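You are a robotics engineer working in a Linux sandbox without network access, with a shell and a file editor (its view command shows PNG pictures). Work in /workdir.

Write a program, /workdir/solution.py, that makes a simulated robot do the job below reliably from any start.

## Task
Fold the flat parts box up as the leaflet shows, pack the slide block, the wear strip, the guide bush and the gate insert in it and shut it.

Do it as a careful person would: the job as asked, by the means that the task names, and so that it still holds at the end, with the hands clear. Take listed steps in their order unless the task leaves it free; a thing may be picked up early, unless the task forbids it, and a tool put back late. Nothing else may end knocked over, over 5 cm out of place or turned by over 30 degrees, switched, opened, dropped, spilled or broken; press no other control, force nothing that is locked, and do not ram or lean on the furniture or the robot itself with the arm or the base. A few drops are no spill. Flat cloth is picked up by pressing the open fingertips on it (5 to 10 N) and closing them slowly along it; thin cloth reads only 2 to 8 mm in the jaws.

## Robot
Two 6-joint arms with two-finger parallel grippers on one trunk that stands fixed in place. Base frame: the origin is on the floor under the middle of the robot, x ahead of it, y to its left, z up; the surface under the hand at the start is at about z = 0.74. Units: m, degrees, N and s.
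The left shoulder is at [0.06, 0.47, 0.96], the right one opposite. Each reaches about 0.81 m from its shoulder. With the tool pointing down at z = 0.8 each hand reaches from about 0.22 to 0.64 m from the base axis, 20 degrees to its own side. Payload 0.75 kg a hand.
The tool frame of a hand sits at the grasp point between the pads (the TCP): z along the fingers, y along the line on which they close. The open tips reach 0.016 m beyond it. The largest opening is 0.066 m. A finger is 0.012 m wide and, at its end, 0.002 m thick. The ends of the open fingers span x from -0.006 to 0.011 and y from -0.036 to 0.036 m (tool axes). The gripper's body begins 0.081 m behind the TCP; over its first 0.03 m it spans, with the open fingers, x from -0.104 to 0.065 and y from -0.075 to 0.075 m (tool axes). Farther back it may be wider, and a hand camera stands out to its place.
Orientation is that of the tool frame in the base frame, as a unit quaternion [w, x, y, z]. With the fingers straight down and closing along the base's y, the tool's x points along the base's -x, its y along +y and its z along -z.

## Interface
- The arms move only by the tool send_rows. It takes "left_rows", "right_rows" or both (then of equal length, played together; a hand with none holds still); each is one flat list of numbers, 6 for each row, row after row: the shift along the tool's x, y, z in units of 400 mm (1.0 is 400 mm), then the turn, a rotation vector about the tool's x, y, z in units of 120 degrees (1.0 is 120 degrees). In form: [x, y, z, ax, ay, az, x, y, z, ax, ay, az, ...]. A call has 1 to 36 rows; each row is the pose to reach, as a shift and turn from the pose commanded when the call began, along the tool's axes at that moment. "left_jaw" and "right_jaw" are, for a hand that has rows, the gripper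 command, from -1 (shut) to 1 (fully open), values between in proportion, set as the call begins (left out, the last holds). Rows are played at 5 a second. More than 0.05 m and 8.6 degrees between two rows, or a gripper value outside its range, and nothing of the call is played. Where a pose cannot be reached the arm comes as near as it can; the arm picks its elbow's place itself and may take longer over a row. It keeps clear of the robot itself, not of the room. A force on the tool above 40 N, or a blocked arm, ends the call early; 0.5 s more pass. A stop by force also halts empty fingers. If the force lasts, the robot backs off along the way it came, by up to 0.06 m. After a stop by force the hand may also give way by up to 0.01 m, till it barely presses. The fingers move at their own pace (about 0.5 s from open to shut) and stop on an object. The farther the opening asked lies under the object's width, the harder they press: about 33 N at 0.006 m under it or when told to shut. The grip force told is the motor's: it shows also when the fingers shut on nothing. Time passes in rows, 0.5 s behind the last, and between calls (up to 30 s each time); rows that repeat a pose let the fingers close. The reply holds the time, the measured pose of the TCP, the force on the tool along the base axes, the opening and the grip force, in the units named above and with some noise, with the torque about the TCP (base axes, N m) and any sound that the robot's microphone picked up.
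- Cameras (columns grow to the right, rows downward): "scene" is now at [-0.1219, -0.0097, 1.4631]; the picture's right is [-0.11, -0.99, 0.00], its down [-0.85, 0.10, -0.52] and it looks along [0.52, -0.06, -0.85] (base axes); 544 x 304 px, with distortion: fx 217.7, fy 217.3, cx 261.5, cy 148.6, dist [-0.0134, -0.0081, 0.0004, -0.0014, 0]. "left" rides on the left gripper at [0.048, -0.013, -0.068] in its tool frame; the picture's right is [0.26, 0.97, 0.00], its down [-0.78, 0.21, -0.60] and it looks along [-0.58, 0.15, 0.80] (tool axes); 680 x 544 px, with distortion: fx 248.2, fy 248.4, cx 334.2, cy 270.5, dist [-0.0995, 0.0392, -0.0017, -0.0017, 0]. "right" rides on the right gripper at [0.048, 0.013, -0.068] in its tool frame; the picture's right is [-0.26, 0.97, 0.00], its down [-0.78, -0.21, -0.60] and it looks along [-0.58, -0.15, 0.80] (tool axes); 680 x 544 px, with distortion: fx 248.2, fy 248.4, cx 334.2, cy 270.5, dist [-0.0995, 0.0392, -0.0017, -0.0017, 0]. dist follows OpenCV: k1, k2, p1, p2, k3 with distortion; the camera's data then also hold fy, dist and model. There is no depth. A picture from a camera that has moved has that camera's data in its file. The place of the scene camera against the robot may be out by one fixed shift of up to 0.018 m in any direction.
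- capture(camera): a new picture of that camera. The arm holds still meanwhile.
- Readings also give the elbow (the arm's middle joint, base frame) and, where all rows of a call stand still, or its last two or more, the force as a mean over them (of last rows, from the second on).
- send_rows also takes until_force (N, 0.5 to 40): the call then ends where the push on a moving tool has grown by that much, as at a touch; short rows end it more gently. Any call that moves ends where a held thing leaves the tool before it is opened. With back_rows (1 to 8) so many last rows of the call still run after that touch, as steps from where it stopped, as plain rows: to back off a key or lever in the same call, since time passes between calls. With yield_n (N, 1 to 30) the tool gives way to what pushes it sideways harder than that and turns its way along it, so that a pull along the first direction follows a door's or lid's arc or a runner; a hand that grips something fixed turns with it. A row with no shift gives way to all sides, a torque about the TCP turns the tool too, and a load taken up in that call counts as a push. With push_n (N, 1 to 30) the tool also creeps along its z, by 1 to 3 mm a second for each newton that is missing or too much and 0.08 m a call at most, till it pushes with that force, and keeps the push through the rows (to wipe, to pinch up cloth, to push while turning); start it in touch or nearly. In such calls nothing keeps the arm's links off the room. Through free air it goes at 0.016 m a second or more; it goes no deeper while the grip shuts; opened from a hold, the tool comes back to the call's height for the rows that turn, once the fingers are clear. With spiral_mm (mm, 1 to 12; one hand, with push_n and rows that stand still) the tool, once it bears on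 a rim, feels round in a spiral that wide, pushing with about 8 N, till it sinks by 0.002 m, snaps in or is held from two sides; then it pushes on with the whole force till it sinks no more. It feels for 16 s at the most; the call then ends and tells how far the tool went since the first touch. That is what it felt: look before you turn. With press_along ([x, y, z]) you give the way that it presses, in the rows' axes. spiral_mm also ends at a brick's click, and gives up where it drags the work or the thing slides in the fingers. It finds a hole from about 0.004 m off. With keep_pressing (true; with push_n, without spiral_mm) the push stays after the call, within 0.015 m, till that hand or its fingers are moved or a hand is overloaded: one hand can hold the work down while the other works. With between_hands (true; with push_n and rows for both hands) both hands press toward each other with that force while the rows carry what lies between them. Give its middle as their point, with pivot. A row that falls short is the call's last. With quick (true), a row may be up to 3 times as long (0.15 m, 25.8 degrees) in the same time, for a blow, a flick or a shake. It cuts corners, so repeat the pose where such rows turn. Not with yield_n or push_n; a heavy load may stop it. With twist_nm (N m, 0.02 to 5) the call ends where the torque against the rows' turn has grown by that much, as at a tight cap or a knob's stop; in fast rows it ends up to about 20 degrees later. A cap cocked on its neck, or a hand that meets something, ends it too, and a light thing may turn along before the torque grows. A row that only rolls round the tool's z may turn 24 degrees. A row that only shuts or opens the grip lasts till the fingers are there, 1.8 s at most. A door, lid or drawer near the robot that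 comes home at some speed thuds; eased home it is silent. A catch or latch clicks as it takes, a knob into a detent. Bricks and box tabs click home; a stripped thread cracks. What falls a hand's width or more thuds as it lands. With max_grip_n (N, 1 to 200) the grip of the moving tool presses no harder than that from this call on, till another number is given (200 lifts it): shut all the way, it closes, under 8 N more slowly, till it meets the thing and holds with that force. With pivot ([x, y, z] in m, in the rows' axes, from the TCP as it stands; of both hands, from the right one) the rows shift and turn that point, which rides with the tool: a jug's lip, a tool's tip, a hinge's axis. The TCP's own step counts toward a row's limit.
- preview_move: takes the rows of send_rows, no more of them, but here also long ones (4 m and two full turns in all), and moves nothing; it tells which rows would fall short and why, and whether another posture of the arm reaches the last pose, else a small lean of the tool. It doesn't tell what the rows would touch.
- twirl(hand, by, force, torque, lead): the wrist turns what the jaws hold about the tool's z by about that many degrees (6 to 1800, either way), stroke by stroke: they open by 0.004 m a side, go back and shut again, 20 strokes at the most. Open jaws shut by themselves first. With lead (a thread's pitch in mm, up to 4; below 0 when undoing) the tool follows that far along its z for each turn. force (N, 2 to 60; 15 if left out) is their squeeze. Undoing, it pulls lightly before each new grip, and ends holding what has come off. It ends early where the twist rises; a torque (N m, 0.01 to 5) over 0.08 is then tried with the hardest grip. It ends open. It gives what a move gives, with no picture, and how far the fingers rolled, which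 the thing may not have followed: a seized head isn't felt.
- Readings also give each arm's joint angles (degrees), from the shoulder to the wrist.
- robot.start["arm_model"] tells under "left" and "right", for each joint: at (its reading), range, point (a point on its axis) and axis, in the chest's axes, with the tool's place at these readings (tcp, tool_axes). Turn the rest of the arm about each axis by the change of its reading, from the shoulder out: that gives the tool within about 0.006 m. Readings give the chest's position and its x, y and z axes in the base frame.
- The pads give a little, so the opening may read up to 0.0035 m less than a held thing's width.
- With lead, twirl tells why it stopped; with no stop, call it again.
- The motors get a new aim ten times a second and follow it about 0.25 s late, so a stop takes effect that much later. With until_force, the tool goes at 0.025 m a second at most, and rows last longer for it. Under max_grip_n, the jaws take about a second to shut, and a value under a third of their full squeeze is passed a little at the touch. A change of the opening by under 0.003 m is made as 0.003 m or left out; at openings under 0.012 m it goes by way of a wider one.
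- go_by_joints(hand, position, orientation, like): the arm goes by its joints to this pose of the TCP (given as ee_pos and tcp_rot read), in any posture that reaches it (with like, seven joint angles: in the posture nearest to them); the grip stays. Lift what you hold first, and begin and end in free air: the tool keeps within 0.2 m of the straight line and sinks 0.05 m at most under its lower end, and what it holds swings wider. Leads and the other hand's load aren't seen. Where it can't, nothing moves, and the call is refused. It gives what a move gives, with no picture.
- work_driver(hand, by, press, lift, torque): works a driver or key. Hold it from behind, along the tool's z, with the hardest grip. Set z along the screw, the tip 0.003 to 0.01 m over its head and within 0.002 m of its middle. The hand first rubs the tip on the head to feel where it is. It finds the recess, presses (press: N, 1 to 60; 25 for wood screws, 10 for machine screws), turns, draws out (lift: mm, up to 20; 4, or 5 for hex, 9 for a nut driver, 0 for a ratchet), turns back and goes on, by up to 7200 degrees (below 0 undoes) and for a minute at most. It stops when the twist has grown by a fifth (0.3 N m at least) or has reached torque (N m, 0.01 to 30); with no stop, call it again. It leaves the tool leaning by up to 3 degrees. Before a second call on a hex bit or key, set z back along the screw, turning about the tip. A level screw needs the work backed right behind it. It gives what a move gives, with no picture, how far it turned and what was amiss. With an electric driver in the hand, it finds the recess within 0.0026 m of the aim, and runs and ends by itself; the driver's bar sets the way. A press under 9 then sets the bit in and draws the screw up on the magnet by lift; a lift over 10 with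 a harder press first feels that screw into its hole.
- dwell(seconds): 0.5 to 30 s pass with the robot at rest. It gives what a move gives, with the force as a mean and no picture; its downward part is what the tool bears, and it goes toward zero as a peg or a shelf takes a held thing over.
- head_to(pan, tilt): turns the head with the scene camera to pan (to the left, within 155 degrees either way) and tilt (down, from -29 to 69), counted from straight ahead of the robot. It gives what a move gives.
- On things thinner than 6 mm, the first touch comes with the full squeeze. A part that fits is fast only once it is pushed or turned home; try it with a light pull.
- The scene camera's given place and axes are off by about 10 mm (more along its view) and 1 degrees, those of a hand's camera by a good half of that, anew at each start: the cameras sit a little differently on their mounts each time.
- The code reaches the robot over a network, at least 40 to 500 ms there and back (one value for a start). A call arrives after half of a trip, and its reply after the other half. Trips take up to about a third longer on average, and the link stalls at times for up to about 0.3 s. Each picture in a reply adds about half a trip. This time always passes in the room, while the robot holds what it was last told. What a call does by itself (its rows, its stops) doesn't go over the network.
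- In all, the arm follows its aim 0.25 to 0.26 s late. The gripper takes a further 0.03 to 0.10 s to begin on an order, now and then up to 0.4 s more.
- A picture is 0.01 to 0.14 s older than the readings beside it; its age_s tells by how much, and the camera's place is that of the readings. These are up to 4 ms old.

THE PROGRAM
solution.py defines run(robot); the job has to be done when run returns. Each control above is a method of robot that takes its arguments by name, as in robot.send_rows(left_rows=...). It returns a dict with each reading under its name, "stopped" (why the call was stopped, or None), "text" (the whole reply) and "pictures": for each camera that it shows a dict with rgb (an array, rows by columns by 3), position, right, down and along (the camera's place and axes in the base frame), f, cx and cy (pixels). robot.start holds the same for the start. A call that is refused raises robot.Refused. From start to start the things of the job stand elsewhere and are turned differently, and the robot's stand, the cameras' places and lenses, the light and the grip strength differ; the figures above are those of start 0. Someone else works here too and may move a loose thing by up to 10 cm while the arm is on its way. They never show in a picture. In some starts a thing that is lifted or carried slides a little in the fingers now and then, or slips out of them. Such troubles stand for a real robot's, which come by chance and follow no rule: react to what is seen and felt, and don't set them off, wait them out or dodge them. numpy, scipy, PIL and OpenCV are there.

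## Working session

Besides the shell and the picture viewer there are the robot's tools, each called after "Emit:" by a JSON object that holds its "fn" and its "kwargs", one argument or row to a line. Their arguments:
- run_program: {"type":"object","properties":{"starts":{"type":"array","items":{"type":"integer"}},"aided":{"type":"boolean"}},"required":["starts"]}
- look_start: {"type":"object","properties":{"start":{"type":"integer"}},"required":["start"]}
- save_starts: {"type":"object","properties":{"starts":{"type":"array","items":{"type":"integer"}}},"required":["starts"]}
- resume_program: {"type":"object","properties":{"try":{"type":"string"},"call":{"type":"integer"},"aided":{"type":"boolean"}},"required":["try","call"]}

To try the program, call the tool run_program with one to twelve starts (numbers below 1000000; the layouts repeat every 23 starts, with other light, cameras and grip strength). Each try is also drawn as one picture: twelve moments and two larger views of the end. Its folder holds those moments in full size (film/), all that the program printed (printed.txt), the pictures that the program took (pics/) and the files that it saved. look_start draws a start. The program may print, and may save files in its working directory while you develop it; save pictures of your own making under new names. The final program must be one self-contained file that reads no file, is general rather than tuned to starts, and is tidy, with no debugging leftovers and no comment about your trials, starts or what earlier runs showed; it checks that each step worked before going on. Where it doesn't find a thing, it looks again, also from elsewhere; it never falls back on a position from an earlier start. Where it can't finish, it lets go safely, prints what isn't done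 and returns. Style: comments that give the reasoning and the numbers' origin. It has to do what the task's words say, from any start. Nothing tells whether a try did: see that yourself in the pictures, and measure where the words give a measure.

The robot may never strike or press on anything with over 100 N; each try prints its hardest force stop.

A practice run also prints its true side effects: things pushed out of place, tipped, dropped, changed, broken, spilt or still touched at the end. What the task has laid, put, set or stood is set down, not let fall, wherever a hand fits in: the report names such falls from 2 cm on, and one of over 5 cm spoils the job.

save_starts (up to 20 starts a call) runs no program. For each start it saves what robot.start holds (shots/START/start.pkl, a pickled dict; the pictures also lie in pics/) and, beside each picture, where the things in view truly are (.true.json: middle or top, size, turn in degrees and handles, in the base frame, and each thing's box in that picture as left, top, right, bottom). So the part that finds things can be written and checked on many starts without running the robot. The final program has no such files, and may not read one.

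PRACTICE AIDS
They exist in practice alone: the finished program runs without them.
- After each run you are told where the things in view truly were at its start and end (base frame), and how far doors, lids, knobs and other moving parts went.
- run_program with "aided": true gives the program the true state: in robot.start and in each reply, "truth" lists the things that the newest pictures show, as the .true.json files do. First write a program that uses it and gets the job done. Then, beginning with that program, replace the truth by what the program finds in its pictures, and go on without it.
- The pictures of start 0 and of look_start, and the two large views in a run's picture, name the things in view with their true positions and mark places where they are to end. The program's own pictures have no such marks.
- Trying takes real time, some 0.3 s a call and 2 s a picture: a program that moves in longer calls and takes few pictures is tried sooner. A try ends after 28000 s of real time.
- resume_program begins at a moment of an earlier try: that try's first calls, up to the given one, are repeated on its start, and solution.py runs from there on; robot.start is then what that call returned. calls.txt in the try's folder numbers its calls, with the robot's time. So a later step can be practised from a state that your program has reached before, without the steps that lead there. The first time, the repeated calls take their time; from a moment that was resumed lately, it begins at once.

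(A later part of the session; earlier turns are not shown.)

```bash
cd /workdir; cat src/a_head.py src/b_box.py src/c_view.py src/d_arm.py
```

```text
import numpy as np
import cv2
from scipy.ndimage import map_coordinates
from scipy.spatial.transform import Rotation

MM = 0.001
DEG = np.pi / 180
X, Y, Z = np.eye(3)
TABLE = 0.74


class GiveUp(Exception):
    """The job cannot be finished; the text says why."""


class Mishap(Exception):
    """A move did not go as planned; the step is looked at and tried again."""


# ---------------------------------------------------------------- rigid motions
def unit(v):
    v = np.asarray(v, float)
    return v / np.linalg.norm(v)


def turn(rotvec):
    """Rotation matrix of a rotation vector (Rodrigues)."""
    x, y, z = rotvec
    a = (x * x + y * y + z * z) ** 0.5
    if a < 1e-12:
        return np.eye(3)
    K = np.array([[0, -z, y], [z, 0, -x], [-y, x, 0]]) / a
    return np.eye(3) + np.sin(a) * K + (1 - np.cos(a)) * K @ K


def rotvec_of(R):
    return Rotation.from_matrix(R).as_rotvec()


def pose(R=None, p=(0, 0, 0)):
    T = np.eye(4)
    T[:3, :3] = np.eye(3) if R is None else R
    T[:3, 3] = p
    return T


def inverse(T):
    return pose(T[:3, :3].T, -T[:3, :3].T @ T[:3, 3])


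def carry(T, points):
    return np.asarray(points, float) @ T[:3, :3].T + T[:3, 3]


def nudge(v):
    """Pose of a small shift v[:3] and turn v[3:]."""
    return pose(turn(v[3:]), v[:3])


def about(point, rotvec):
    """Turn about an axis through a point."""
    R = turn(rotvec)
    return pose(R, point - R @ point)


def axes(z, y):
    """Tool axes with the fingers along z, closing as nearly along y as that allows."""
    z = unit(z)
    y = unit(y - z * np.dot(y, z))
    return np.column_stack([np.cross(y, z), y, z])


def wrap(angle):
    return (angle + np.pi) % (2 * np.pi) - np.pi


def least_squares(residuals, x, steps=4, h=1e-5):
    """Gauss-Newton; returns the solution and its covariance."""
    x = np.array(x, float)
    for _ in range(steps):
        r = residuals(x)
        J = np.column_stack([(residuals(x + h * e) - r) / h for e in np.eye(len(x))])
        covariance = np.linalg.inv(J.T @ J)
        x -= covariance @ J.T @ r
    return x, covariance


# ---------------------------------------------------------------- the box
# Box axes: origin on the table under the floor's middle, X to the box's right, Y toward the
# lid. The die-cut outline (mm) was measured on rectified pictures of the flat blank.
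CARD = 2.8 * MM


def both_sides(points):
    """Whole outline from its right half."""
    return points + [(-x, y) for x, y in points[::-1]]


# name: parent, direction away from the crease, the crease's distance along it, convex pieces
PANELS = {
    "floor": (None, None, 0, [both_sides([(91.4, -71.4), (91.4, 71.4)])]),
    "front": ("floor", -Y, 71.4, [both_sides([(91.8, -120.4), (91.8, -71.4)])]),
    "top": ("front", -Y, 120.4, [both_sides([(87.7, -127.4), (87.7, -120.4)])]),
    "inner": ("top", -Y, 127.4, [both_sides([(84.6, -172.5), (87.7, -127.4)])] + [
        [(s * 34, -175.4), (s * 66, -175.4), (s * 68, -172.5), (s * 32, -172.5)] for s in (1, -1)]),
    "back": ("floor", Y, 71.4, [both_sides([(91.4, 71.4), (91.4, 120.4)])]),
    "lid": ("back", Y, 120.4, [both_sides([(87, 120.4), (87, 253.2)])]),
    "flap": ("lid", Y, 253.2, [both_sides([(81, 253.2), (71, 294)])]),
}
SIDES = {"right": 1, "left": -1}
for _name, _s in SIDES.items():
    for _panel, _parent, _out, _crease, _outline in (
        ("side", "floor", _s * X, 91.4, [(91.4, -68.1), (140.7, -68.1), (140.7, 68.1), (91.4, 68.1)]),
        ("front ear", _name + " side", -Y, 68,
         [(94.5, -127.2), (128.6, -127.2), (138.8, -107), (138.8, -68), (94.5, -68)]),
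        ("back ear", _name + " side", Y, 68,
         [(94.5, 68), (138.8, 68), (138.8, 104.4), (128.8, 124), (94.5, 124)]),
        ("wing", "lid", _s * X, 87,
         [(87, 126), (96, 128.4), (106.4, 136.6), (117.3, 151.3), (127.8, 171), (127.8, 230.3), (87, 246.7)]),
    ):
        PANELS[f"{_name} {_panel}"] = (_parent, _out, _crease, [[(_s * x, y) for x, y in _outline]])
CREASES = list(PANELS)[1:]
SLOTS = [[(s * 31.8, -66.8), (s * 68.3, -66.8), (s * 68.3, -62.3), (s * 31.8, -62.3)] for s in (1, -1)]


def crease_line(name):
    """A point on a crease and its axis in the flat blank; a positive turn folds inward."""
    _, out, distance, _ = PANELS[name]
    return out * distance * MM + Z * CARD / 2, np.cross(out, Z)


class Box:
    """Where the box stands and how far each crease is folded (radians)."""

    def __init__(self, x, y, yaw, folds=None):
        self.x, self.y, self.yaw = x, y, yaw
        self.folds = dict.fromkeys(CREASES, 0.0)
        self.folds.update(folds or {})

    def changed(self, folds=None, shift=(0, 0, 0)):
        return Box(self.x + shift[0], self.y + shift[1], self.yaw + shift[2], {**self.folds, **(folds or {})})

    @property
    def frame(self):
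        return pose(turn(Z * self.yaw), (self.x, self.y, TABLE))

    def bent(self, **degrees):
        return self.changed({name.replace("_", " "): angle * DEG for name, angle in degrees.items()})

    def panel_poses(self):
        """For each panel, the motion that takes flat-blank coordinates to the base frame."""
        poses = {"floor": self.frame}
        for name in CREASES:
            point, axis = crease_line(name)
            poses[name] = poses[PANELS[name][0]] @ about(point, axis * self.folds[name])
        return poses

    def rims(self, panels=PANELS):
        poses = self.panel_poses()
        return np.vstack([carry(poses[name], RIMS[name][0]) for name in panels])


def blend(a, b, share):
    """A box part of the way from one state to another."""
    return a.changed({n: a.folds[n] + share * (b.folds[n] - a.folds[n]) for n in CREASES},
                     share * np.array([b.x - a.x, b.y - a.y, wrap(b.yaw - a.yaw)]))


def panel_length(name):
    _, out, distance, pieces = PANELS[name]
    return (max(np.dot(corner, out[:2]) for corner in pieces[0]) - distance) * MM


def family(name):
    """A panel and all that hangs on it."""
    return [name] + [n for child in CREASES if PANELS[child][0] == name for n in family(child)]


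def anticlockwise(outline):
    P = np.array(outline, float) * MM
    Q = np.roll(P, -1, 0)
    return P if np.sum(P[:, 0] * Q[:, 1] - P[:, 1] * Q[:, 0]) > 0 else P[::-1]


NOTHING, CUT, OUTER, WHITE = range(4)


def prism(name, outline):
    """Planes n.p <= d of a convex piece of card, and what each shows: a face, a fold or a cut edge."""
    P = anticlockwise(outline)
    E = np.roll(P, -1, 0) - P
    N = np.column_stack([E[:, 1], -E[:, 0], 0 * E[:, 0]]) / np.linalg.norm(E, axis=1)[:, None]
    creases = [PANELS[n][1:3] for n in CREASES if name in (n, PANELS[n][0])]
    creased = [any(abs(middle @ out[:2] / MM - distance) < 0.3 for out, distance in creases) for middle in P + E / 2]
    return np.vstack([Z, -Z, N]), np.r_[CARD, 0, np.sum(N[:, :2] * P, 1)], np.r_[WHITE, OUTER, np.where(creased, OUTER, CUT)]


def rim_points(outlines, spacing=4 * MM):
    """Points on both rims of the cut edges, with the edge's direction."""
    points, directions = [], []
    for outline in outlines:
        P = anticlockwise(outline)
        for a, b in zip(P, np.roll(P, -1, 0)):
            n = max(1, int(np.linalg.norm(b - a) / spacing))
            for z in (CARD, 0):
                points += [np.r_[a + (b - a) * (k + 0.5) / n, z] for k in range(n)]
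                directions += [np.r_[unit(b - a), 0]] * n
    return np.array(points), np.array(directions)


PRISMS = [(name, *prism(name, piece)) for name in PANELS for piece in PANELS[name][3]]
RIMS = {name: rim_points(PANELS[name][3] + (SLOTS if name == "floor" else [])) for name in PANELS}


def cast_rays(poses, origin, rays):
    """What each ray from the origin meets first on the box, and how far away."""
    kind = np.full(len(rays), NOTHING)
    depth = np.full(len(rays), np.inf)
    for name, normals, offsets, kinds in PRISMS:
        T = poses[name]
        o, d = T[:3, :3].T @ (origin - T[:3, 3]), rays @ T[:3, :3]
        rate = d @ normals.T
        rate[np.abs(rate) < 1e-9] = 1e-9
        t = (offsets - normals @ o) / rate
        entries = np.where(rate < 0, t, -np.inf)
        entry, leave = entries.max(1), np.where(rate > 0, t, np.inf).min(1)
        hit = (entry < leave) & (entry > 0) & (entry < depth)
        # The outside is white too, but it looks so only where it faces the ceiling's light.
        face = np.where((kinds == OUTER) & (normals @ T[2, :3] > 0.3), WHITE, kinds)[entries.argmax(1)]
        if name == "floor":
            at = (o + d * np.where(hit, entry, 0)[:, None]) / MM
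            (x0, y0), _, (x1, y1), _ = SLOTS[0]
            face[(np.abs(at[:, 0]) > x0) & (np.abs(at[:, 0]) < x1) & (at[:, 1] > y0) & (at[:, 1] < y1)] = CUT
        kind[hit], depth[hit] = face[hit], entry[hit]
    return kind, depth


# ---------------------------------------------------------------- pictures
class View:
    """One picture with its lens and its camera's pose (x right, y down, z along)."""

    def __init__(self, picture):
        self.rgb = np.asarray(picture["rgb"])
        self.focal = np.array([picture["f"], picture.get("fy", picture["f"])])
        self.centre = np.array([picture["cx"], picture["cy"]])
        self.dist = np.array(picture.get("dist", np.zeros(5)), float)
        R = np.column_stack([picture["right"], picture["down"], picture["along"]])
        self.camera = pose(Rotation.from_matrix(R).as_matrix(), picture["position"])
        smooth = cv2.GaussianBlur(self.rgb.astype(np.float32), (0, 0), 0.7)
        # The card's white face is twice as bright in blue as the wood or its own cut edge,
        # whatever the colour cast; so the blue channel carries its outline.
        self.blue = smooth[..., 2]
        self.log_blue = {width: cv2.GaussianBlur(np.log(self.blue + 10), (0, 0), width / 2) for width in (2, 4)}
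        # The robot is black: wide dark patches hide the scene and their borders are no card edges.
        brightness = smooth.max(2)
        dark = (brightness < 0.36 * np.percentile(brightness, 92)).astype(np.uint8)
        dark = cv2.morphologyEx(dark, cv2.MORPH_OPEN, np.ones((9, 9), np.uint8))
        self.hidden = cv2.dilate(dark, np.ones((7, 7), np.uint8)) > 0

    def distort(self, xy):
        k1, k2, p1, p2, k3 = self.dist
        x, y = xy[..., 0], xy[..., 1]
        r2 = x * x + y * y
        gain = 1 + r2 * (k1 + r2 * (k2 + r2 * k3))
        return np.stack([x * gain + 2 * p1 * x * y + p2 * (r2 + 2 * x * x),
                         y * gain + 2 * p2 * x * y + p1 * (r2 + 2 * y * y)], -1)

    def project(self, points, camera=None):
        """Pixels of base-frame points; points behind the camera land far outside the picture."""
        camera = self.camera if camera is None else camera
        c = (np.asarray(points, float) - camera[:3, 3]) @ camera[:3, :3]
        xy = np.clip(c[..., :2] / np.maximum(c[..., 2:], 1e-4), -4, 4)
        return np.where(c[..., 2:] > 1e-4, self.distort(xy) * self.focal + self.centre, -1e4)

    def rays(self, pixels, camera=None):
        camera = self.camera if camera is None else camera
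        aim = (np.asarray(pixels, float) - self.centre) / self.focal
        xy = aim.copy()
        for _ in range(25):
            xy += 0.6 * (aim - self.distort(xy))
        d = np.concatenate([xy, np.ones_like(xy[..., :1])], -1)
        return d / np.linalg.norm(d, axis=-1, keepdims=True) @ camera[:3, :3].T

    def shows(self, pixels, border=3):
        """Which pixels lie in the picture and are not covered by the robot."""
        h, w = self.hidden.shape
        u, v = pixels[..., 0], pixels[..., 1]
        inside = (u >= border) & (v >= border) & (u < w - 1 - border) & (v < h - 1 - border)
        return inside & ~self.hidden[np.clip(v + 0.5, 0, h - 1).astype(int), np.clip(u + 0.5, 0, w - 1).astype(int)]

    def sample(self, image, pixels):
        return map_coordinates(image, [pixels[..., 1], pixels[..., 0]], order=1, mode="nearest")


class Outline:
    """The borders of the white face that a view should show for a supposed box."""

    def __init__(self, view, box, camera=None, panels=PANELS):
        self.view = view
        camera = view.camera if camera is None else camera
        poses = box.panel_poses()
        self.panel = np.concatenate([[list(PANELS).index(name)] * len(RIMS[name][0]) for name in panels])
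        self.local = np.vstack([RIMS[name][0] for name in panels])
        self.points = points = np.vstack([carry(poses[name], RIMS[name][0]) for name in panels])
        along = np.vstack([RIMS[name][1] @ poses[name][:3, :3].T for name in panels])
        self.pixels = view.project(points, camera)
        tangent = view.project(points + along * 0.2 * MM, camera) - self.pixels
        self.normals = tangent[:, ::-1] * [1, -1] / (np.linalg.norm(tangent, axis=1)[:, None] + 1e-9)
        self.range = np.linalg.norm(points - camera[:3, 3], axis=1)
        self.keep(view.shows(self.pixels))
        beside = np.vstack([self.pixels - 0.4 * self.normals, self.pixels + 0.4 * self.normals])
        kind, depth = cast_rays(poses, camera[:3, 3], view.rays(beside, camera))
        kind, depth = kind.reshape(2, -1), depth.reshape(2, -1)
        self.normals[kind[1] == WHITE] *= -1
        self.keep((kind.max(0) == WHITE) & (kind.min(0) <= CUT) & (depth.min(0) > self.range - 3 * MM))

    def keep(self, chosen):
        for field in ("panel", "local", "points", "pixels", "normals", "range"):
            setattr(self, field, getattr(self, field)[chosen])

    def predicted(self, poses, camera):
        T = np.array([poses[name] for name in PANELS])[self.panel]
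        return self.view.project(np.einsum("nij,nj->ni", T[:, :3, :3], self.local) + T[:, :3, 3], camera)

    def snap(self, reach):
        """Move each point along its normal to the best bright-to-dark step within reach pixels."""
        steps = np.arange(-reach - 1.5, reach + 1.6, 0.5)
        lines = self.pixels[:, None] + steps[:, None] * self.normals[:, None]
        aside = (self.normals[:, ::-1] * [1, -1])[:, None]
        level = sum(self.view.sample(self.view.blue, lines + k * aside) for k in (-1, 0, 1)) / 3
        drop = level[:, :-4] - level[:, 4:]
        contrast = drop / (level[:, :-4] + 10)
        merit = drop * np.exp(-0.5 * (steps[2:-2] / (reach + 1)) ** 2) * self.view.shows(lines[:, 2:-2], 1)
        peak = (drop[:, 1:-1] >= drop[:, :-2]) & (drop[:, 1:-1] >= drop[:, 2:])
        best = np.where(peak, merit[:, 1:-1], -1).argmax(1) + 1
        rows = np.arange(len(best))
        a, b, c = (drop[rows, best + k] for k in (-1, 0, 1))
        self.offset = steps[best + 2] + 0.25 * np.clip((a - c) / np.minimum(a - 2 * b + c, -1e-6), -1, 1)
        self.found = (contrast[rows, best] > 0.09) & (merit[rows, best] > 0) & peak[rows, best - 1]
        self.targets = self.pixels + self.offset[:, None] * self.normals

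    def misfit(self, poses, camera):
        return np.sum((self.predicted(poses, camera) - self.targets) * self.normals, 1) * self.found

# ---------------------------------------------------------------- the arms
# Link sizes and joint ranges follow from robot.start["arm_model"].
UPPER_ARM, ELBOW_SET, FOREARM, HAND = 0.3059, 11.31 * DEG, 0.300, 0.1997
RANGES = np.radians([[-175, 175], [-104, 70], [2, 178], [-175, 175], [-105, 126], [-175, 175]])
# Friction leaves each joint this far short of its aim, and gravity pulls it this far beyond it
# for each metre that the hand stands out from it (aim against reading, over free moves).
DEAD_BAND = np.radians([0.1, 0.75, 0.35, 0.17, 0.25, 0.17])
SAG = np.radians([0, 2.5, 1.7, 1.0, 1.0, 0])
# The servos' stiffness (N m a radian), from the readings while pressing on the table.
STIFFNESS = np.array([43, 265, 227, 10.4, 37, 10.4])
# The robot's own deck overhangs the table out to x = 0.15, and its arms will not go nearer.
DECK_EDGE = 0.15
OPEN = 66 * MM
FULL_GRIP = 200
LONGEST_ROW = (45 * MM, 8 * DEG)
# Middle of a fingertip's end in tool axes, the jaws shut; the end is 10 mm wide.
TIP = np.array([3.2, 0, 16]) * MM


def finger(side, opening=OPEN):
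    """End of the inner face of the finger on the tool's +y (1) or -y (-1) side."""
    return TIP + Y * side * opening / 2


def placed(point, R, at=TIP):
    """Tool pose with axes R that brings the tool point `at` to a point."""
    return pose(R, point - R @ at)


def raised(T, height):
    return pose(None, Z * height) @ T


def backed(T, distance):
    return T @ pose(None, -Z * distance)


def heading(angle):
    return np.array([np.cos(angle), np.sin(angle), 0])


def leaning(tilt, toward, y):
    """Tool axes with the hand leaning from upright toward a level direction."""
    return axes(-Z * np.cos(tilt) - unit(toward) * np.sin(tilt), y)


# Corners of the gripper's body and of the wrist behind it, from the robot's description.
BODY = np.array([(x, y, z) for x in (-0.104, 0.065) for y in (-0.075, 0.075) for z in (-0.081, -0.111)]
                + [(x, y, -HAND) for x in (-0.04, 0.04) for y in (-0.04, 0.04)])


def hand_balls(T, opening):
    """The hand as spheres (centres, radii): slide rail, brackets, wrist and the tapering fingers."""
    balls = [(0, y, -100, 26) for y in (-50, -25, 0, 25, 50)] + [(-50, 0, -110, 30), (-78, 0, -110, 30), (45, 0, -88, 25)]
    balls += [(0, 0, z, 40) for z in (-140, -180, -220)]
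    balls += [(x, s * (opening / MM / 2 + r), z, r) for s in (1, -1)
              for x, z, r in ((3, 10, 4), (2, -5, 8), (0, -25, 13), (0, -50, 18), (0, -70, 20))]
    balls = np.array(balls) * MM
    return carry(T, balls[:, :3]), balls[:, 3]


def clearance(T, opening, points):
    centres, radii = hand_balls(T, opening)
    return (np.linalg.norm(centres[:, None] - points, axis=2) - radii[:, None]).min()


class Push:
    """A tool pose in which the tool point `at` also presses with a force (N, base axes)."""

    def __init__(self, T, force=(0, 0, 0), at=TIP):
        self.T, self.force, self.at = T, np.asarray(force, float), at


def between(A, B, share):
    return pose(A[:3, :3] @ turn(share * rotvec_of(A[:3, :3].T @ B[:3, :3])), A[:3, 3] + share * (B[:3, 3] - A[:3, 3]))


def apart(A, B):
    return np.linalg.norm(A[:3, 3] - B[:3, 3]), np.linalg.norm(rotvec_of(A[:3, :3].T @ B[:3, :3]))


def line(A, B, step=10 * MM):
    """Poses from just after A to B, a step (or 0.6 degrees for each of its mm) apart."""
    shift, angle = apart(A, B)
    n = int(max(shift / step, angle / min(7 * DEG, step * 10)) + 0.999) or 1
    return [between(A, B, k / n) for k in range(1, n + 1)]


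class Arm:
    """One arm: its kinematics, what calibration found, and what it was last told."""

    def __init__(self, name):
        self.name = name
        self.side = 1 if name == "left" else -1
        self.shoulder = np.array([0.06, 0.47 * self.side, 0.96])
        g = self.side
        view = np.column_stack([[0.256 * g, 0.9667, 0], [-0.7757, 0.2055 * g, -0.5968], [-0.577, 0.1526 * g, 0.8024]])
        self.mount = pose(Rotation.from_matrix(view).as_matrix(), [0.0475, -0.0127 * g, -0.0673])
        self.zero_errors = np.zeros(6)   # true joint angles less their readings
        self.mount_error = np.zeros(6)
        self.lead = np.zeros(6)          # how far the aim is set ahead, against friction
        self.trim = np.zeros(6)
        self.told = self.goal = self.aim = self.aim_joints = self.joints = self.read_pose = self.force = self.width = None

    def forward(self, q):
        g = -self.side
        R = turn(Z * g * q[0])
        elbow = self.shoulder + R @ turn(Y * (q[1] + ELBOW_SET)) @ Z * UPPER_ARM
        R = R @ turn(Y * (q[1] + q[2]))
        wrist = elbow + R[:, 2] * FOREARM
        R = R @ turn(Z * g * q[3]) @ turn(Y * q[4]) @ turn(Z * g * q[5])
        return pose(R, wrist + R[:, 2] * HAND)

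    def jacobian(self, q, at):
        """Shift of a tool point (rows 0 to 2) and turn of the tool (3 to 5) for each joint."""
        T = self.forward(q)
        moved = [self.forward(q + 1e-4 * e) for e in np.eye(6)]
        return np.column_stack([np.r_[carry(M, at) - carry(T, at), rotvec_of(M[:3, :3] @ T[:3, :3].T)] for M in moved]) / 1e-4

    def give(self, push, direction):
        """How far (m) a newton along a direction moves the pressing point against the servos."""
        return np.sum((direction @ self.jacobian(self.solve(push.T), push.at)[:3]) ** 2 / STIFFNESS)

    def solve(self, T):
        """True joint angles for a tool pose, elbow up and wrist bent down; None if out of reach."""
        g = -self.side
        w = T[:3, 3] - T[:3, 2] * HAND - self.shoulder
        d = np.linalg.norm(w)
        if not 0.1 < d < UPPER_ARM + FOREARM - 0.2 * MM:
            return None
        heading, pitch = np.arctan2(w[1], w[0]), np.arctan2(np.hypot(w[0], w[1]), w[2])
        q2 = pitch - np.arccos((UPPER_ARM ** 2 + d * d - FOREARM ** 2) / (2 * UPPER_ARM * d)) - ELBOW_SET
        q3 = pitch + np.arccos((FOREARM ** 2 + d * d - UPPER_ARM ** 2) / (2 * FOREARM * d)) - q2
        M = (turn(Z * heading) @ turn(Y * (q2 + q3))).T @ T[:3, :3]
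        return np.array([g * heading, q2, q3, g * np.arctan2(M[1, 2], M[0, 2]), np.arccos(np.clip(M[2, 2], -1, 1)),
                         g * np.arctan2(M[2, 1], -M[2, 0])])

    def ease(self, T):
        """How far (radians) a pose keeps from the joints' stops, the stretched elbow and wrist, and the deck."""
        q = self.solve(T)
        if q is None:
            return -1.0
        q = q - self.zero_errors
        return min((q - RANGES[:, 0]).min(), (RANGES[:, 1] - q).min(), q[2] - 22 * DEG, q[4] - 8 * DEG,
                   (carry(T, BODY)[:, 0].min() - DECK_EDGE + 10 * MM) * DEG / (2 * MM))

    def path_ease(self, path):
        """The least ease along a path; none if a joint would have to flip on the way."""
        ease = min(self.ease(T) for T in path)
        if ease > 0 and np.abs(np.diff([self.solve(T) for T in path], axis=0)).max() > 150 * DEG:
            return -1.0
        return ease

    def read(self, reply):
        w, x, y, z = reply[self.name + "_tcp_rot"]
        self.read_pose = pose(Rotation.from_quat([x, y, z, w]).as_matrix(), reply[self.name + "_ee_pos"])
        self.joints = np.radians(np.delete(reply[self.name + "_joint angles"], 2))
        self.force = np.array(reply.get(self.name + "_mean force", reply[self.name + "_force"]))
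        self.width = reply[self.name + "_width"]

    def corrected(self, joints, read_pose, zero_errors):
        return self.forward(joints + zero_errors) @ inverse(self.forward(joints)) @ read_pose

    @property
    def tool(self):
        """Where the tool truly is."""
        return self.corrected(self.joints, self.read_pose, self.zero_errors)

    @property
    def camera(self):
        return self.tool @ self.mount @ nudge(self.mount_error)

    def lag(self, at=TIP):
        """From where a tool point is to where it was sent."""
        return carry(self.aim, at) - carry(self.tool, at)

    def restart(self):
        """After a stop the robot counts rows from where the hand stands."""
        self.told, self.aim, self.aim_joints = self.read_pose, self.tool, self.joints + self.zero_errors
        self.goal, self.lead, self.trim = Push(self.aim), np.zeros(6), np.zeros(6)

    def order_for(self, goal):
        """The pose to ask for so that the tool, coming from its last aim, truly gets to a pose or Push."""
        self.goal = goal if isinstance(goal, Push) else Push(goal)
        T = self.goal.T
        q = self.solve(T)
        if q is None:
            raise Mishap(f"the {self.name} hand cannot reach {np.round(T[:3, 3], 3)}")
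        if self.aim_joints is not None:
            self.lead = np.clip(self.lead + 4 * (q - self.aim_joints), -DEAD_BAND, DEAD_BAND)
        self.aim, self.aim_joints = T, q
        levers = -self.jacobian(q, -0.09 * Z)[2]
        strain = self.goal.force @ self.jacobian(q, self.goal.at)[:3] / STIFFNESS
        # Pressing down takes the arm's weight off its joints, and with it part of their friction.
        lead = self.lead * np.clip(1 + self.goal.force[2] / 40, 0.5, 1)
        return self.forward(q - self.zero_errors - SAG * levers + strain + lead + self.trim)

    def correct(self, at):
        """Shift the joints' aims by what the readings still lack; a degree counts as a millimetre."""
        tool = self.tool
        weights = np.r_[[1 / MM] * 3, [1 / DEG] * 3]
        J = self.jacobian(self.aim_joints, at) * weights[:, None]
        miss = np.r_[carry(self.aim, at) - carry(tool, at), rotvec_of(self.aim[:3, :3] @ tool[:3, :3].T)] * weights
        lack = np.linalg.solve(J.T @ J + np.eye(6) / DEG ** 2, J.T @ miss)
        off = np.abs(lack) * np.linalg.norm(J, axis=0) > 0.4
        pulling = self.lead * np.sign(lack) > 0.5 * DEAD_BAND
        self.trim = np.clip(self.trim + lack * (off & pulling), -1.5 * DEG, 1.5 * DEG)
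        self.lead = np.where(off & ~pulling, DEAD_BAND * np.sign(lack), self.lead)


class Hands:
    """Sends the moves of both arms and keeps their readings."""

    def __init__(self, robot):
        self.robot = robot
        self.left, self.right = self.arms = Arm("left"), Arm("right")
        self.clicks = 0
        self.take(robot.start)
        for arm in self.arms:
            arm.restart()

    def take(self, reply):
        self.reply = reply
        self.clicks += reply["text"].count("click")
        for arm in self.arms:
            arm.read(reply)

    def send(self, control, arm, **call):
        try:
            self.take(control(**call))
            trouble = self.reply["stopped"] or ("out of reach" in self.reply["text"] and "out of reach")
            if trouble: log('   STOP', news(self.reply))  #DBG
        except self.robot.Refused as refusal:
            trouble = f"refused: {refusal}"
        if trouble:
            arm.restart()
            raise Mishap(trouble)

    def go(self, arm, T):
        """Travel through free air, by the joints."""
        arm.trim = np.zeros(6)
        arm.told = arm.order_for(T)
        x, y, z, w = Rotation.from_matrix(arm.told[:3, :3]).as_quat()
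        self.send(self.robot.go_by_joints, arm, hand=arm.name, position=arm.told[:3, 3].tolist(), orientation=[w, x, y, z],
                  like=np.insert(np.degrees(arm.aim_joints), 2, 0).tolist())

    def play(self, arm, path, jaw=None, **options):
        """Play tool poses or Pushes at five a second; the jaws get their new opening as the first begins."""
        orders = [arm.told]
        try:
            for goal in path:
                last, new = orders[-1], arm.order_for(goal)
                n = 1 + int(max(np.divide(apart(last, new), LONGEST_ROW)))
                orders += [between(last, new, (i + 1) / n) for i in range(n)]
        except Mishap:
            arm.restart()
            raise
        if jaw is not None:
            options[arm.name + "_jaw"] = float(np.clip(2 * jaw / OPEN - 1, -1, 1))
        for first in range(1, len(orders), 36):
            steps = [inverse(arm.told) @ order for order in orders[first:first + 36]]
            arm.told = orders[first + len(steps) - 1]
            options[arm.name + "_rows"] = [float(r) for T in steps for r in (*T[:3, 3] / 0.4, *rotvec_of(T[:3, :3]) / (120 * DEG))]
            self.send(self.robot.send_rows, arm, **options)

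    def move(self, arm, *poses, step=10 * MM, **options):
        """Straight lines through the poses."""
        path = [arm.aim]
        for T in poses:
            path += line(path[-1], T, step)
        self.play(arm, path[1:], **options)

    def set_jaws(self, arm, opening, squeeze=FULL_GRIP):
        self.play(arm, [arm.goal], opening, max_grip_n=squeeze)

    def settle(self, arm, at=TIP, within=1.2 * MM):
        """In free air: work off what friction has left of the last move."""
        for _ in range(4):
            if np.linalg.norm(arm.lag(at)) < within:
                break
            arm.correct(at)
            self.play(arm, [arm.aim])

    def look(self, arm):
        """A picture from a hand; opening the jaws clears the view and lets the arm come to rest."""
        self.set_jaws(arm, OPEN)
        view = View(self.robot.capture(camera=arm.name)["pictures"][arm.name])
        view.camera = arm.camera
        keep(self, view, arm.name)  #DBG
        return view
```

```bash
cd /workdir; cat src/e_see.py src/f_survey.py src/g_follow.py src/h_bench.py
```

```text
# ---------------------------------------------------------------- finding and following the box
GRID = 4 * MM
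MAP_X, MAP_Y = np.arange(0.0, 0.95, GRID), np.arange(-0.8, 0.5, GRID)


def top_view(view, image, height=TABLE):
    """An image of a view laid onto a level plane (rows along x, columns along y), and where it is valid."""
    gx, gy = np.meshgrid(MAP_X, MAP_Y, indexing="ij")
    pixels = view.project(np.stack([gx, gy, 0 * gx + height], -1))
    u = pixels.astype(np.float32)
    return cv2.remap(image, u[..., 0], u[..., 1], cv2.INTER_LINEAR), view.shows(pixels)


def paleness(view):
    """Top view of how much less yellow than the table's wood each place is: 0 wood, 1 card."""
    rgb, valid = top_view(view, view.rgb.astype(np.float32))
    tint = np.log((rgb[..., 2] + 5) / (rgb[..., 0] + 5))
    middle = valid & (np.abs(MAP_X - 0.48) < 0.2)[:, None] & (np.abs(MAP_Y + 0.2) < 0.35)
    wood, card = np.percentile(tint[middle], [20, 85])
    return (tint - wood) / (card - wood), rgb, valid


def shadows(box, eye):
    """The panels' outlines as they fall on the table seen from a point."""
    poses = box.panel_poses()
    corners = [carry(poses[name], np.insert(piece, 2, 0, 1) * MM) for name in PANELS for piece in PANELS[name][3]]
    return [(eye + (c - eye) * (TABLE - eye[2]) / (c[:, 2:] - eye[2]))[:, :2] for c in corners]


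def filled(outlines, origin, shape):
    """Outlines filled on a grid of map cells whose first lies at the origin."""
    image = np.zeros(shape, np.uint8)
    for outline in outlines:
        cv2.fillPoly(image, [np.round((outline - origin)[:, ::-1] / GRID * 16).astype(np.int32)], 1, shift=4)
    return image


def search_box(view, box, bench=None):
    """Search a scene picture for the place where the box's outline holds most card, and a band round it least."""
    pale, rgb, valid = paleness(view)
    bright = rgb[..., 2] > 0.62 * np.percentile(rgb[..., 2][valid], 97)
    evidence = (np.where(bright, np.clip(4 * (pale - 0.5), -1, 1), -1) * valid).astype(np.float32)
    # The leaflet at the table's far side and the kit board are as pale as the card.
    evidence[MAP_X > FAR_LIMIT + 0.05] = -1
    if bench is not None:
        evidence[valid & (bench.distance < -15 * MM)] = -0.5
    best, band = (-np.inf,), np.ones((11, 11), np.uint8)
    for change in np.radians(np.arange(-180, 180, 3)):
        outlines = shadows(box.changed(shift=(0, 0, change)), view.camera[:3, 3])
        inside = filled(outlines, np.array([box.x, box.y]) - 90 * GRID, (181, 181))
        template = 2.0 * inside - cv2.dilate(inside, band)
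        template[cv2.erode(inside, band) > 0] = 0.3
        fit = cv2.filter2D(evidence, -1, template.astype(np.float32), borderType=cv2.BORDER_CONSTANT)
        i, j = np.unravel_index(fit.argmax(), fit.shape)
        best = max(best, (fit[i, j] / np.abs(template).sum(), MAP_X[i], MAP_Y[j], box.yaw + change))
    log('   search %.2f' % best[0])  #DBG
    return Box(*best[1:], box.folds) if best[0] > 0.2 else None


def align_camera(view, box, slack, spread):
    """Correct a view's camera so that the box's borders fit; returns how many do, and the covariance.

    A coarse search over shifts of up to `slack` on the table comes first, as the blank has many
    parallel edges that a local fit could confuse."""
    outline = Outline(view, box)
    if len(outline.local) < 40:
        return 0, None

    def contrast(shift):
        return border_score(view, outline, view.project(carry(box.changed(shift=shift).frame, outline.local)), 4)

    shifts = np.arange(-slack, slack + MM, 5 * MM)
    turns = np.arange(-slack, slack + MM, 15 * MM) * 3.5
    shift = max(((dx, dy, da) for dx in shifts for dy in shifts for da in turns), key=contrast)
    view.camera = box.frame @ inverse(box.changed(shift=shift).frame) @ view.camera
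    poses, camera, x = box.panel_poses(), view.camera, np.zeros(6)
    for reach in (16, 10, 6, 4, 3, 2):
        outline = Outline(view, box)
        outline.snap(reach)
        for _ in range(3):
            weights = 1 / np.hypot(1, outline.misfit(poses, camera @ nudge(x)) * 3 / reach)
            x, covariance = least_squares(
                lambda x: np.r_[outline.misfit(poses, camera @ nudge(x)) * weights, x[:3] / spread, x[3:] / (3 * spread)], x, 1)
        view.camera = camera @ nudge(x)
    return np.mean(outline.found & (np.abs(outline.offset) < 1)), covariance


def finger_edges():
    """Points on the three straight borders that each open fingertip shows its hand's camera."""
    edges = []
    for s in (1, -1):
        near, far = finger(s) + 4.9 * MM * X, finger(s) - 5 * MM * X
        inner, outer = np.array([-0.34, 0.09 * s, -1]) * MM, np.array([0.23, 0.37 * s, -1]) * MM
        back = near + 1.6 * MM * s * Y
        edges += [(near - 2 * MM * X, far + 2 * MM * X), (far + 3 * inner, far + 38 * inner), (back + 2 * outer, back + 20 * outer)]
    return np.array([np.linspace(a, b, 12) for a, b in edges]) + 0.3 * MM * Z


class FingerPicture:
    """The black fingers against the brightest background that any of a hand's pictures had."""

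    def __init__(self, arm, views):
        self.arm, self.view, self.points = arm, views[0], finger_edges()
        self.image = cv2.GaussianBlur(np.max([v.rgb.mean(2) for v in views], 0), (0, 0), 0.7)
        shifts = np.stack(np.meshgrid(*[np.arange(-n, n + 1, 2) * MM for n in (12, 12, 30)]), -1).reshape(-1, 3)
        self.mount_error = np.r_[max(shifts, key=self.contrast), 0, 0, 0]
        for reach in (6, 3):
            pixels, self.normals = self.borders(self.mount_error)
            steps = np.arange(-reach, reach + 0.1, 0.25)
            level = self.view.sample(self.image, pixels[:, :, None] + steps[:, None] * self.normals[:, :, None])
            self.targets = pixels + steps[2:-2][np.abs(level[..., 4:] - level[..., :-4]).argmax(-1)][..., None] * self.normals
            self.trust = 1
            for _ in range(2):
                self.mount_error, _ = least_squares(lambda x: np.r_[self.misfit(x), x / MOUNT_SPREAD], self.mount_error, 2)
                self.trust = 1 / np.hypot(1, self.misfit(self.mount_error) / self.trust)

    def borders(self, mount_error):
        pixels = self.view.project(self.points, self.arm.mount @ nudge(mount_error))
        along = pixels[:, -1:] - pixels[:, :1]
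        return pixels, along[..., ::-1] * [1, -1] / np.linalg.norm(along, axis=-1, keepdims=True)

    def contrast(self, shift):
        pixels, normals = self.borders(np.r_[shift, 0, 0, 0])
        return np.abs(self.view.sample(self.image, pixels + 4 * normals) - self.view.sample(self.image, pixels - 4 * normals)).sum()

    def misfit(self, mount_error):
        return np.sum((self.borders(mount_error)[0] - self.targets) * self.normals, -1).ravel() * self.trust


# How far the joints' zeros and a camera's seat may be out: the robot's description gives 2 to 6
# degrees at the hand, and about 6 mm (more along the view) and 0.6 degrees at the mount.
ZERO_SPREAD = np.radians([1.2, 1.2, 1.2, 3, 3, 3])
MOUNT_SPREAD = np.r_[4 * MM, 4 * MM, 10 * MM, [0.7 * DEG] * 3]


class Sighting:
    """A hand camera's pose as the flat blank showed it, beside the readings of that moment."""

    def __init__(self, arm, view, box, covariance):
        self.arm, self.joints, self.read_pose = arm, arm.joints, arm.read_pose
        self.camera_in_box = inverse(box.frame) @ view.camera
        spread = 4 * covariance + np.diag([0.4 * MM] * 3 + [0.12 * DEG] * 3) ** 2
        self.weights = np.linalg.inv(np.linalg.cholesky(spread))

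    def misfit(self, box, errors):
        tool = self.arm.corrected(self.joints, self.read_pose, errors[:6])
        miss = inverse(box.frame @ self.camera_in_box) @ tool @ self.arm.mount @ nudge(errors[6:])
        return self.weights @ np.r_[miss[:3, 3], rotvec_of(miss[:3, :3])]


def adjust(arms, box, sightings, fingers):
    """Fit the joints' zeros, the cameras' seats and the blank's place to all sightings at once."""
    spread = np.r_[0.05, 0.05, 0.2, np.tile(np.r_[ZERO_SPREAD, MOUNT_SPREAD], len(arms))]

    def misfits(x):
        errors, moved = dict(zip(arms, x[3:].reshape(-1, 12))), box.changed(shift=x[:3])
        return [s.misfit(moved, errors[s.arm]) for s in sightings] + [f.misfit(errors[f.arm][6:]) for f in fingers]

    x = np.concatenate([np.zeros(3)] + [np.r_[arm.zero_errors, arm.mount_error] for arm in arms])
    trust = np.ones(len(sightings) + len(fingers))
    for _ in range(3):
        x, _ = least_squares(lambda x: np.concatenate([x / spread] + [m * w for m, w in zip(misfits(x), trust)]), x, 1)
        trust = [1 / np.hypot(1, np.sqrt(np.mean(m ** 2)) / 2) for m in misfits(x)]
    for arm, errors in zip(arms, x[3:].reshape(-1, 12)):
        arm.zero_errors, arm.mount_error = errors[:6], errors[6:]
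    return box.changed(shift=x[:3])
# ---------------------------------------------------------------- looking round and calibrating
DOWN = axes(-Z, Y)
PARK = {"left": placed([0.30, 0.33, 1.03], DOWN), "right": placed([0.31, -0.42, 1.03], DOWN)}
# Beyond this the upright leaflet may stand; no hand needs to go so far.
FAR_LIMIT = 0.64


def aimed(arm, target, R, distance, offset):
    """Tool pose whose camera has the target in the upper half of its picture, `offset` from the tool's z.

    The fingers hide much of the lower half."""
    return placed(target - R @ turn(-Y * offset) @ Z * distance, R, arm.mount[:3, 3])


def good_viewpoint(arm, T, height):
    corners = carry(T, np.vstack([BODY, TIP]))
    if arm.ease(T) < 10 * DEG or corners[:, 2].min() < TABLE + height or corners[:, 0].max() > FAR_LIMIT:
        return False
    q = arm.solve(T)
    return abs(q[3]) < 65 * DEG and abs(q[5]) < 140 * DEG


def overview(arm, target, along, distance, earlier):
    """A near-by pose that looks down on the target, the picture's width along a direction, from elsewhere than before."""
    def merit(T):
        parallax = min([np.linalg.norm((T @ arm.mount)[:2, 3] - view.camera[:2, 3]) for view in earlier] + [0.12])
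        return parallax / 0.02 - 12 * (1 + T[2, 2]) - np.abs(arm.solve(T) - arm.aim_joints).max() - 6 * (1 - abs((T @ arm.mount)[:3, 0] @ along))

    away = (target - arm.shoulder) * [1, 1, 0]
    target = np.clip(target - unit(away) * max(np.linalg.norm(away) - 0.62, 0), [NEAR_LIMIT, -1, 0], [FAR_LIMIT - 0.05, 1, 1])
    choice = [aimed(arm, target, leaning(tilt * DEG, heading(azimuth), heading(roll)), distance, 12 * DEG)
              for tilt in (0, 15, 30) for azimuth in np.radians(np.arange(0, 360, 45 if tilt else 360))
              for roll in np.radians(np.arange(0, 360, 20))]
    choice = [T for T in choice if good_viewpoint(arm, T, 0.16)]
    if not choice:
        raise GiveUp(f"the {arm.name} hand finds no place to look from")
    return max(choice, key=merit)


def viewpoints(arm, target, count):
    """Tool poses whose camera sees the target, chosen to differ as much as they can in every joint."""
    choice = []
    for tilt, distance in ((0, 0.3), (25, 0.24), (45, 0.24), (55, 0.3)):
        for azimuth in np.radians(np.arange(0, 360, 30 if tilt else 360)):
            for roll in np.radians(np.arange(0, 360, 30)):
                T = aimed(arm, target, leaning(tilt * DEG, heading(azimuth), heading(roll)), distance, 20 * DEG)
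                if good_viewpoint(arm, T, 0.085):
                    choice.append((arm.solve(T) * [3, 3, 2, 1, 1.5, 0.5], T))
    if len(choice) < count:
        raise GiveUp(f"the {arm.name} hand finds no place to look at the box from")
    chosen = [max(choice, key=lambda c: c[1][2, 3] - c[1][2, 2])]
    while len(chosen) < count:
        chosen.append(max(choice, key=lambda c: min(np.linalg.norm(c[0] - d[0]) for d in chosen)))
    route = [chosen.pop(0)]
    while chosen:
        route.append(chosen.pop(int(np.argmin([np.abs(c[0] - route[-1][0]).max() for c in chosen]))))
    return [T for _, T in route]


def calibrate(hands, box):
    """Use the flat blank as a target to find where hands and cameras truly are; returns the blank's place."""
    sightings, fingers = [], []
    for arm in hands.arms:
        arm.zero_errors, arm.mount_error = np.zeros(6), np.zeros(6)
    for arm in (hands.right, hands.left):
        target = carry(box.frame, [0, 0.02, 0])
        home = (arm.shoulder - target) * [1, 1, 0]
        target += unit(home) * max(np.linalg.norm(home) - 0.64, 0)
        views, used = [], 0
        for T in viewpoints(arm, target, 9):
            hands.go(arm, T)
            views.append(hands.look(arm))
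            fit, covariance = align_camera(views[-1], box, (75, 45, 30, 15)[min(used, 3)] * MM, 20 * MM)
            log('%.2f' % fit, end=' ')  #DBG
            if fit > 0.75:
                used += 1
                sightings.append(Sighting(arm, views[-1], box, covariance))
                box = adjust(hands.arms, box, sightings, fingers)
        if used < 5:
            raise Mishap(f"the {arm.name} hand's camera does not make out the flat box")
        fingers.append(FingerPicture(arm, views))
        box = adjust(hands.arms, box, sightings, fingers)
        log(arm.name, 'zero', arm.zero_errors / DEG, 'mount', arm.mount_error[:3] / MM, arm.mount_error[3:] / DEG, 'finger px %.2f' % np.abs(fingers[-1].misfit(arm.mount_error)).mean(), 'box %.1f %.1f %.2f' % (box.x / MM, box.y / MM, box.yaw / DEG))  #DBG
        hands.go(arm, PARK[arm.name])
    return box
def refine(views, box, free, reaches=(8, 5, 3, 2), panels=PANELS, unsure=()):
    """Fit the box's place and the named creases to the white borders in the views."""
    spread = np.r_[10 * MM, 10 * MM, 4 * DEG, [(8 if n in unsure else 2) * DEG for n in free],
                   np.tile([0.7 * MM] * 3 + [0.25 * DEG] * 3, len(views))]
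    x = np.zeros(len(spread))

    def unpack(x):
        folds = {name: box.folds[name] + change for name, change in zip(free, x[3:])}
        return box.changed(folds, x[:3]), [c @ nudge(n) for c, n in zip(cameras, x[3 + len(free):].reshape(-1, 6))]

    def misfits(x):
        moved, nudged = unpack(x)
        poses = moved.panel_poses()
        return np.concatenate([o.misfit(poses, c) for o, c in zip(outlines, nudged)])

    cameras = [view.camera for view in views]
    for reach in reaches:
        moved, nudged = unpack(x)
        outlines = [Outline(view, moved, camera, panels) for view, camera in zip(views, nudged)]
        for outline in outlines:
            outline.snap(reach)
        for _ in range(2):
            # Neighbouring border points share their errors, so each counts as a 2 px measurement.
            weights = 0.5 / np.hypot(1, misfits(x) * 3 / reach)
            x, covariance = least_squares(lambda x: np.r_[misfits(x) * weights, x / spread], x, 1)
    moved, _ = unpack(x)
    good = np.concatenate([o.found for o in outlines]) & (np.abs(misfits(x)) < 1.2)
    # A newest picture that disagrees with older ones means that the box has been moved in between.
    newest = good[len(good) - len(outlines[-1].found):]
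    moved.fit = min(good.mean(), newest.mean() + 0.15 if len(newest) > 40 else 1) if len(good) > 40 else 0.0
    moved.support = good.sum() - 1.5 * (~good).sum()
    moved.doubt = dict(zip(free, np.sqrt(np.diag(covariance))[3:]))
    moved.outlines = outlines  #DBG
    return moved


def border_score(view, outline, pixels, width):
    """Sum of the steps in brightness across supposed borders."""
    level = view.log_blue[width]
    step = view.sample(level, pixels - width * outline.normals) - view.sample(level, pixels + width * outline.normals)
    return np.sum(np.clip(step, -0.4, 0.4) * view.shows(pixels))


def follow(views, box, unsure, slack):
    """Find the box again near where it was; `unsure` gives ranges (degrees) for creases that may have changed much."""
    known = [n for n in PANELS if not any(n in family(name) for name in unsure)]
    outlines = [Outline(view, box, panels=known) for view in views]

    def place_score(shift):
        move = box.changed(shift=shift).frame @ inverse(box.frame)
        return sum(border_score(v, o, v.project(carry(move, o.points)), 4) for v, o in zip(views, outlines))

    shifts = np.arange(-slack, slack + MM, 4 * MM)
    turns = np.arange(-slack, slack + MM, 5 * MM) * 6
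    box = box.changed(shift=max(((dx, dy, da) for dx in shifts for dy in shifts for da in turns), key=place_score))
    box = refine(views, box, [], (8, 5, 3), panels=known)

    def likeliest(start, name, count):
        """The angles at which the panel's borders show best. Borders that should show and do not count against."""
        trials = [start.changed({name: angle * DEG}) for angle in range(unsure[name][0], unsure[name][1] + 1, 2)]
        outlines = [[Outline(view, trial, panels=family(name)) for view in views] for trial in trials]
        score = np.array([sum(border_score(o.view, o, o.pixels, 2) - 0.05 * len(o.pixels) for o in each) for each in outlines])
        peaks = [k for k in np.argsort(-score) if score[k] >= score[max(k - 2, 0):k + 3].max()]
        return [trials[k] for k in peaks[:count]]

    trials = [box]
    for name in unsure:
        trials = [trial for start in trials for trial in likeliest(start, name, 4 if len(trials) == 1 else 1)]
    free = [n for n in CREASES if n in unsure or abs(box.folds[n]) > 3 * DEG]
    return max((refine(views, trial, free, (4, 3, 2), unsure=unsure) for trial in trials), key=lambda fitted: fitted.support)
# ---------------------------------------------------------------- room on the table, and moving the box about
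# The deck hides the table nearer than this from the head, so no finger presses there.
NEAR_LIMIT = 0.27


class Bench:
    """Where the table is bare: wherever a scene picture showed wood, and under the blank."""

    def __init__(self, views, blank):
        under = filled(shadows(blank, Z * 10), np.array([MAP_X[0], MAP_Y[0]]), (len(MAP_X), len(MAP_Y)))
        bare = cv2.dilate(under, np.ones((7, 7), np.uint8))
        for view in views:
            pale, _, valid = paleness(view)
            bare |= valid & (pale < 0.45)
        bare = cv2.morphologyEx(bare, cv2.MORPH_CLOSE, np.ones((5, 5), np.uint8))
        hidden = MAP_X < NEAR_LIMIT + 0.02
        bare[hidden] = bare[hidden.sum()]
        bare[MAP_X < DECK_EDGE - 0.03] = 0
        self.distance = (cv2.distanceTransform(bare, cv2.DIST_L2, 5) - cv2.distanceTransform(1 - bare, cv2.DIST_L2, 5)) * GRID

    def room(self, outline, box):
        """The least distance from the box's outline (in its own axes) to anything else."""
        cells = (carry(box.frame, outline)[:, :2] - [MAP_X[0], MAP_Y[0]]) / GRID
        return map_coordinates(self.distance, cells.T, order=1, mode="nearest").min()

    def stand(self, box, wanted, ease, drift, may_stay):
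        """The place nearest the wanted one (x, y, yaw in degrees) where the box has room and the hands have ease.

        `drift` is how far the work will shove the box, in its own axes."""
        outline = Box(0, 0, 0, box.folds).rims()[::5]
        outline = np.vstack([outline, outline + drift])

        def cost(place):
            return np.hypot(place.x - wanted[0], place.y - wanted[1]) / (20 * MM) + abs(wrap(place.yaw - wanted[2] * DEG)) / (5 * DEG)

        steps = np.arange(-7, 8) * 15 * MM
        places = sorted((Box(wanted[0] + dx, wanted[1] + dy, (wanted[2] + da) * DEG, box.folds)
                         for dx in steps for dy in steps for da in range(-20, 21, 5) if wanted[0] + dx > NEAR_LIMIT + 0.02), key=cost)
        best, best_margin = None, -np.inf
        for place in ([box] if may_stay and abs(wrap(box.yaw - wanted[2] * DEG)) < 22 * DEG else []) + places:
            # Enough is 10 mm of room and 7 degrees of ease; a place that the box already has may have less.
            margin = self.room(outline, place) / (10 * MM) + 0.7 * (place is box)
            if margin > best_margin:
                margin = min(margin, ease(place) / (7 * DEG) + 0.3 * (place is box))
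                if margin >= 1:
                    return place
                if margin > best_margin:
                    best, best_margin = place, margin
        log('   tight stand %.2f' % best_margin)  #DBG
        return best

    def route(self, box, goal):
        """States that take the box to a place, by the half-way place that leaves most room on a short way."""
        outline = Box(0, 0, 0, box.folds).rims()[::5]
        enough = min(self.room(outline, box), self.room(outline, goal), 15 * MM)
        middle = blend(box, goal, 0.5)
        quarter = wrap(goal.yaw - box.yaw) / 4

        def states(shift, count):
            via = middle.changed(shift=shift)
            return [blend(a, b, k / count) for a, b in ((box, via), (via, goal)) for k in range(count)] + [goal]

        def merit(shift):
            room = min(self.room(outline, state) for state in states(shift, 4))
            return min(room, enough) - 0.05 * np.hypot(*shift[:2]) - 0.01 * abs(shift[2]) - (middle.x + shift[0] < NEAR_LIMIT + 0.02)

        steps = np.arange(-4, 5) * 25 * MM
        shift = max(((dx, dy, da * quarter) for dx in steps for dy in steps for da in (-1, 0, 1)), key=merit)
        length = np.hypot(goal.x - box.x, goal.y - box.y) / 2 + np.hypot(*shift[:2])
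        log('   route room %.0f of %.0f' % (min(self.room(outline, s) for s in states(shift, 4)) / MM, enough / MM))  #DBG
        return states(shift, int(max(length / (12 * MM), (2 * abs(quarter) + abs(shift[2])) / (4 * DEG))) + 1)
```

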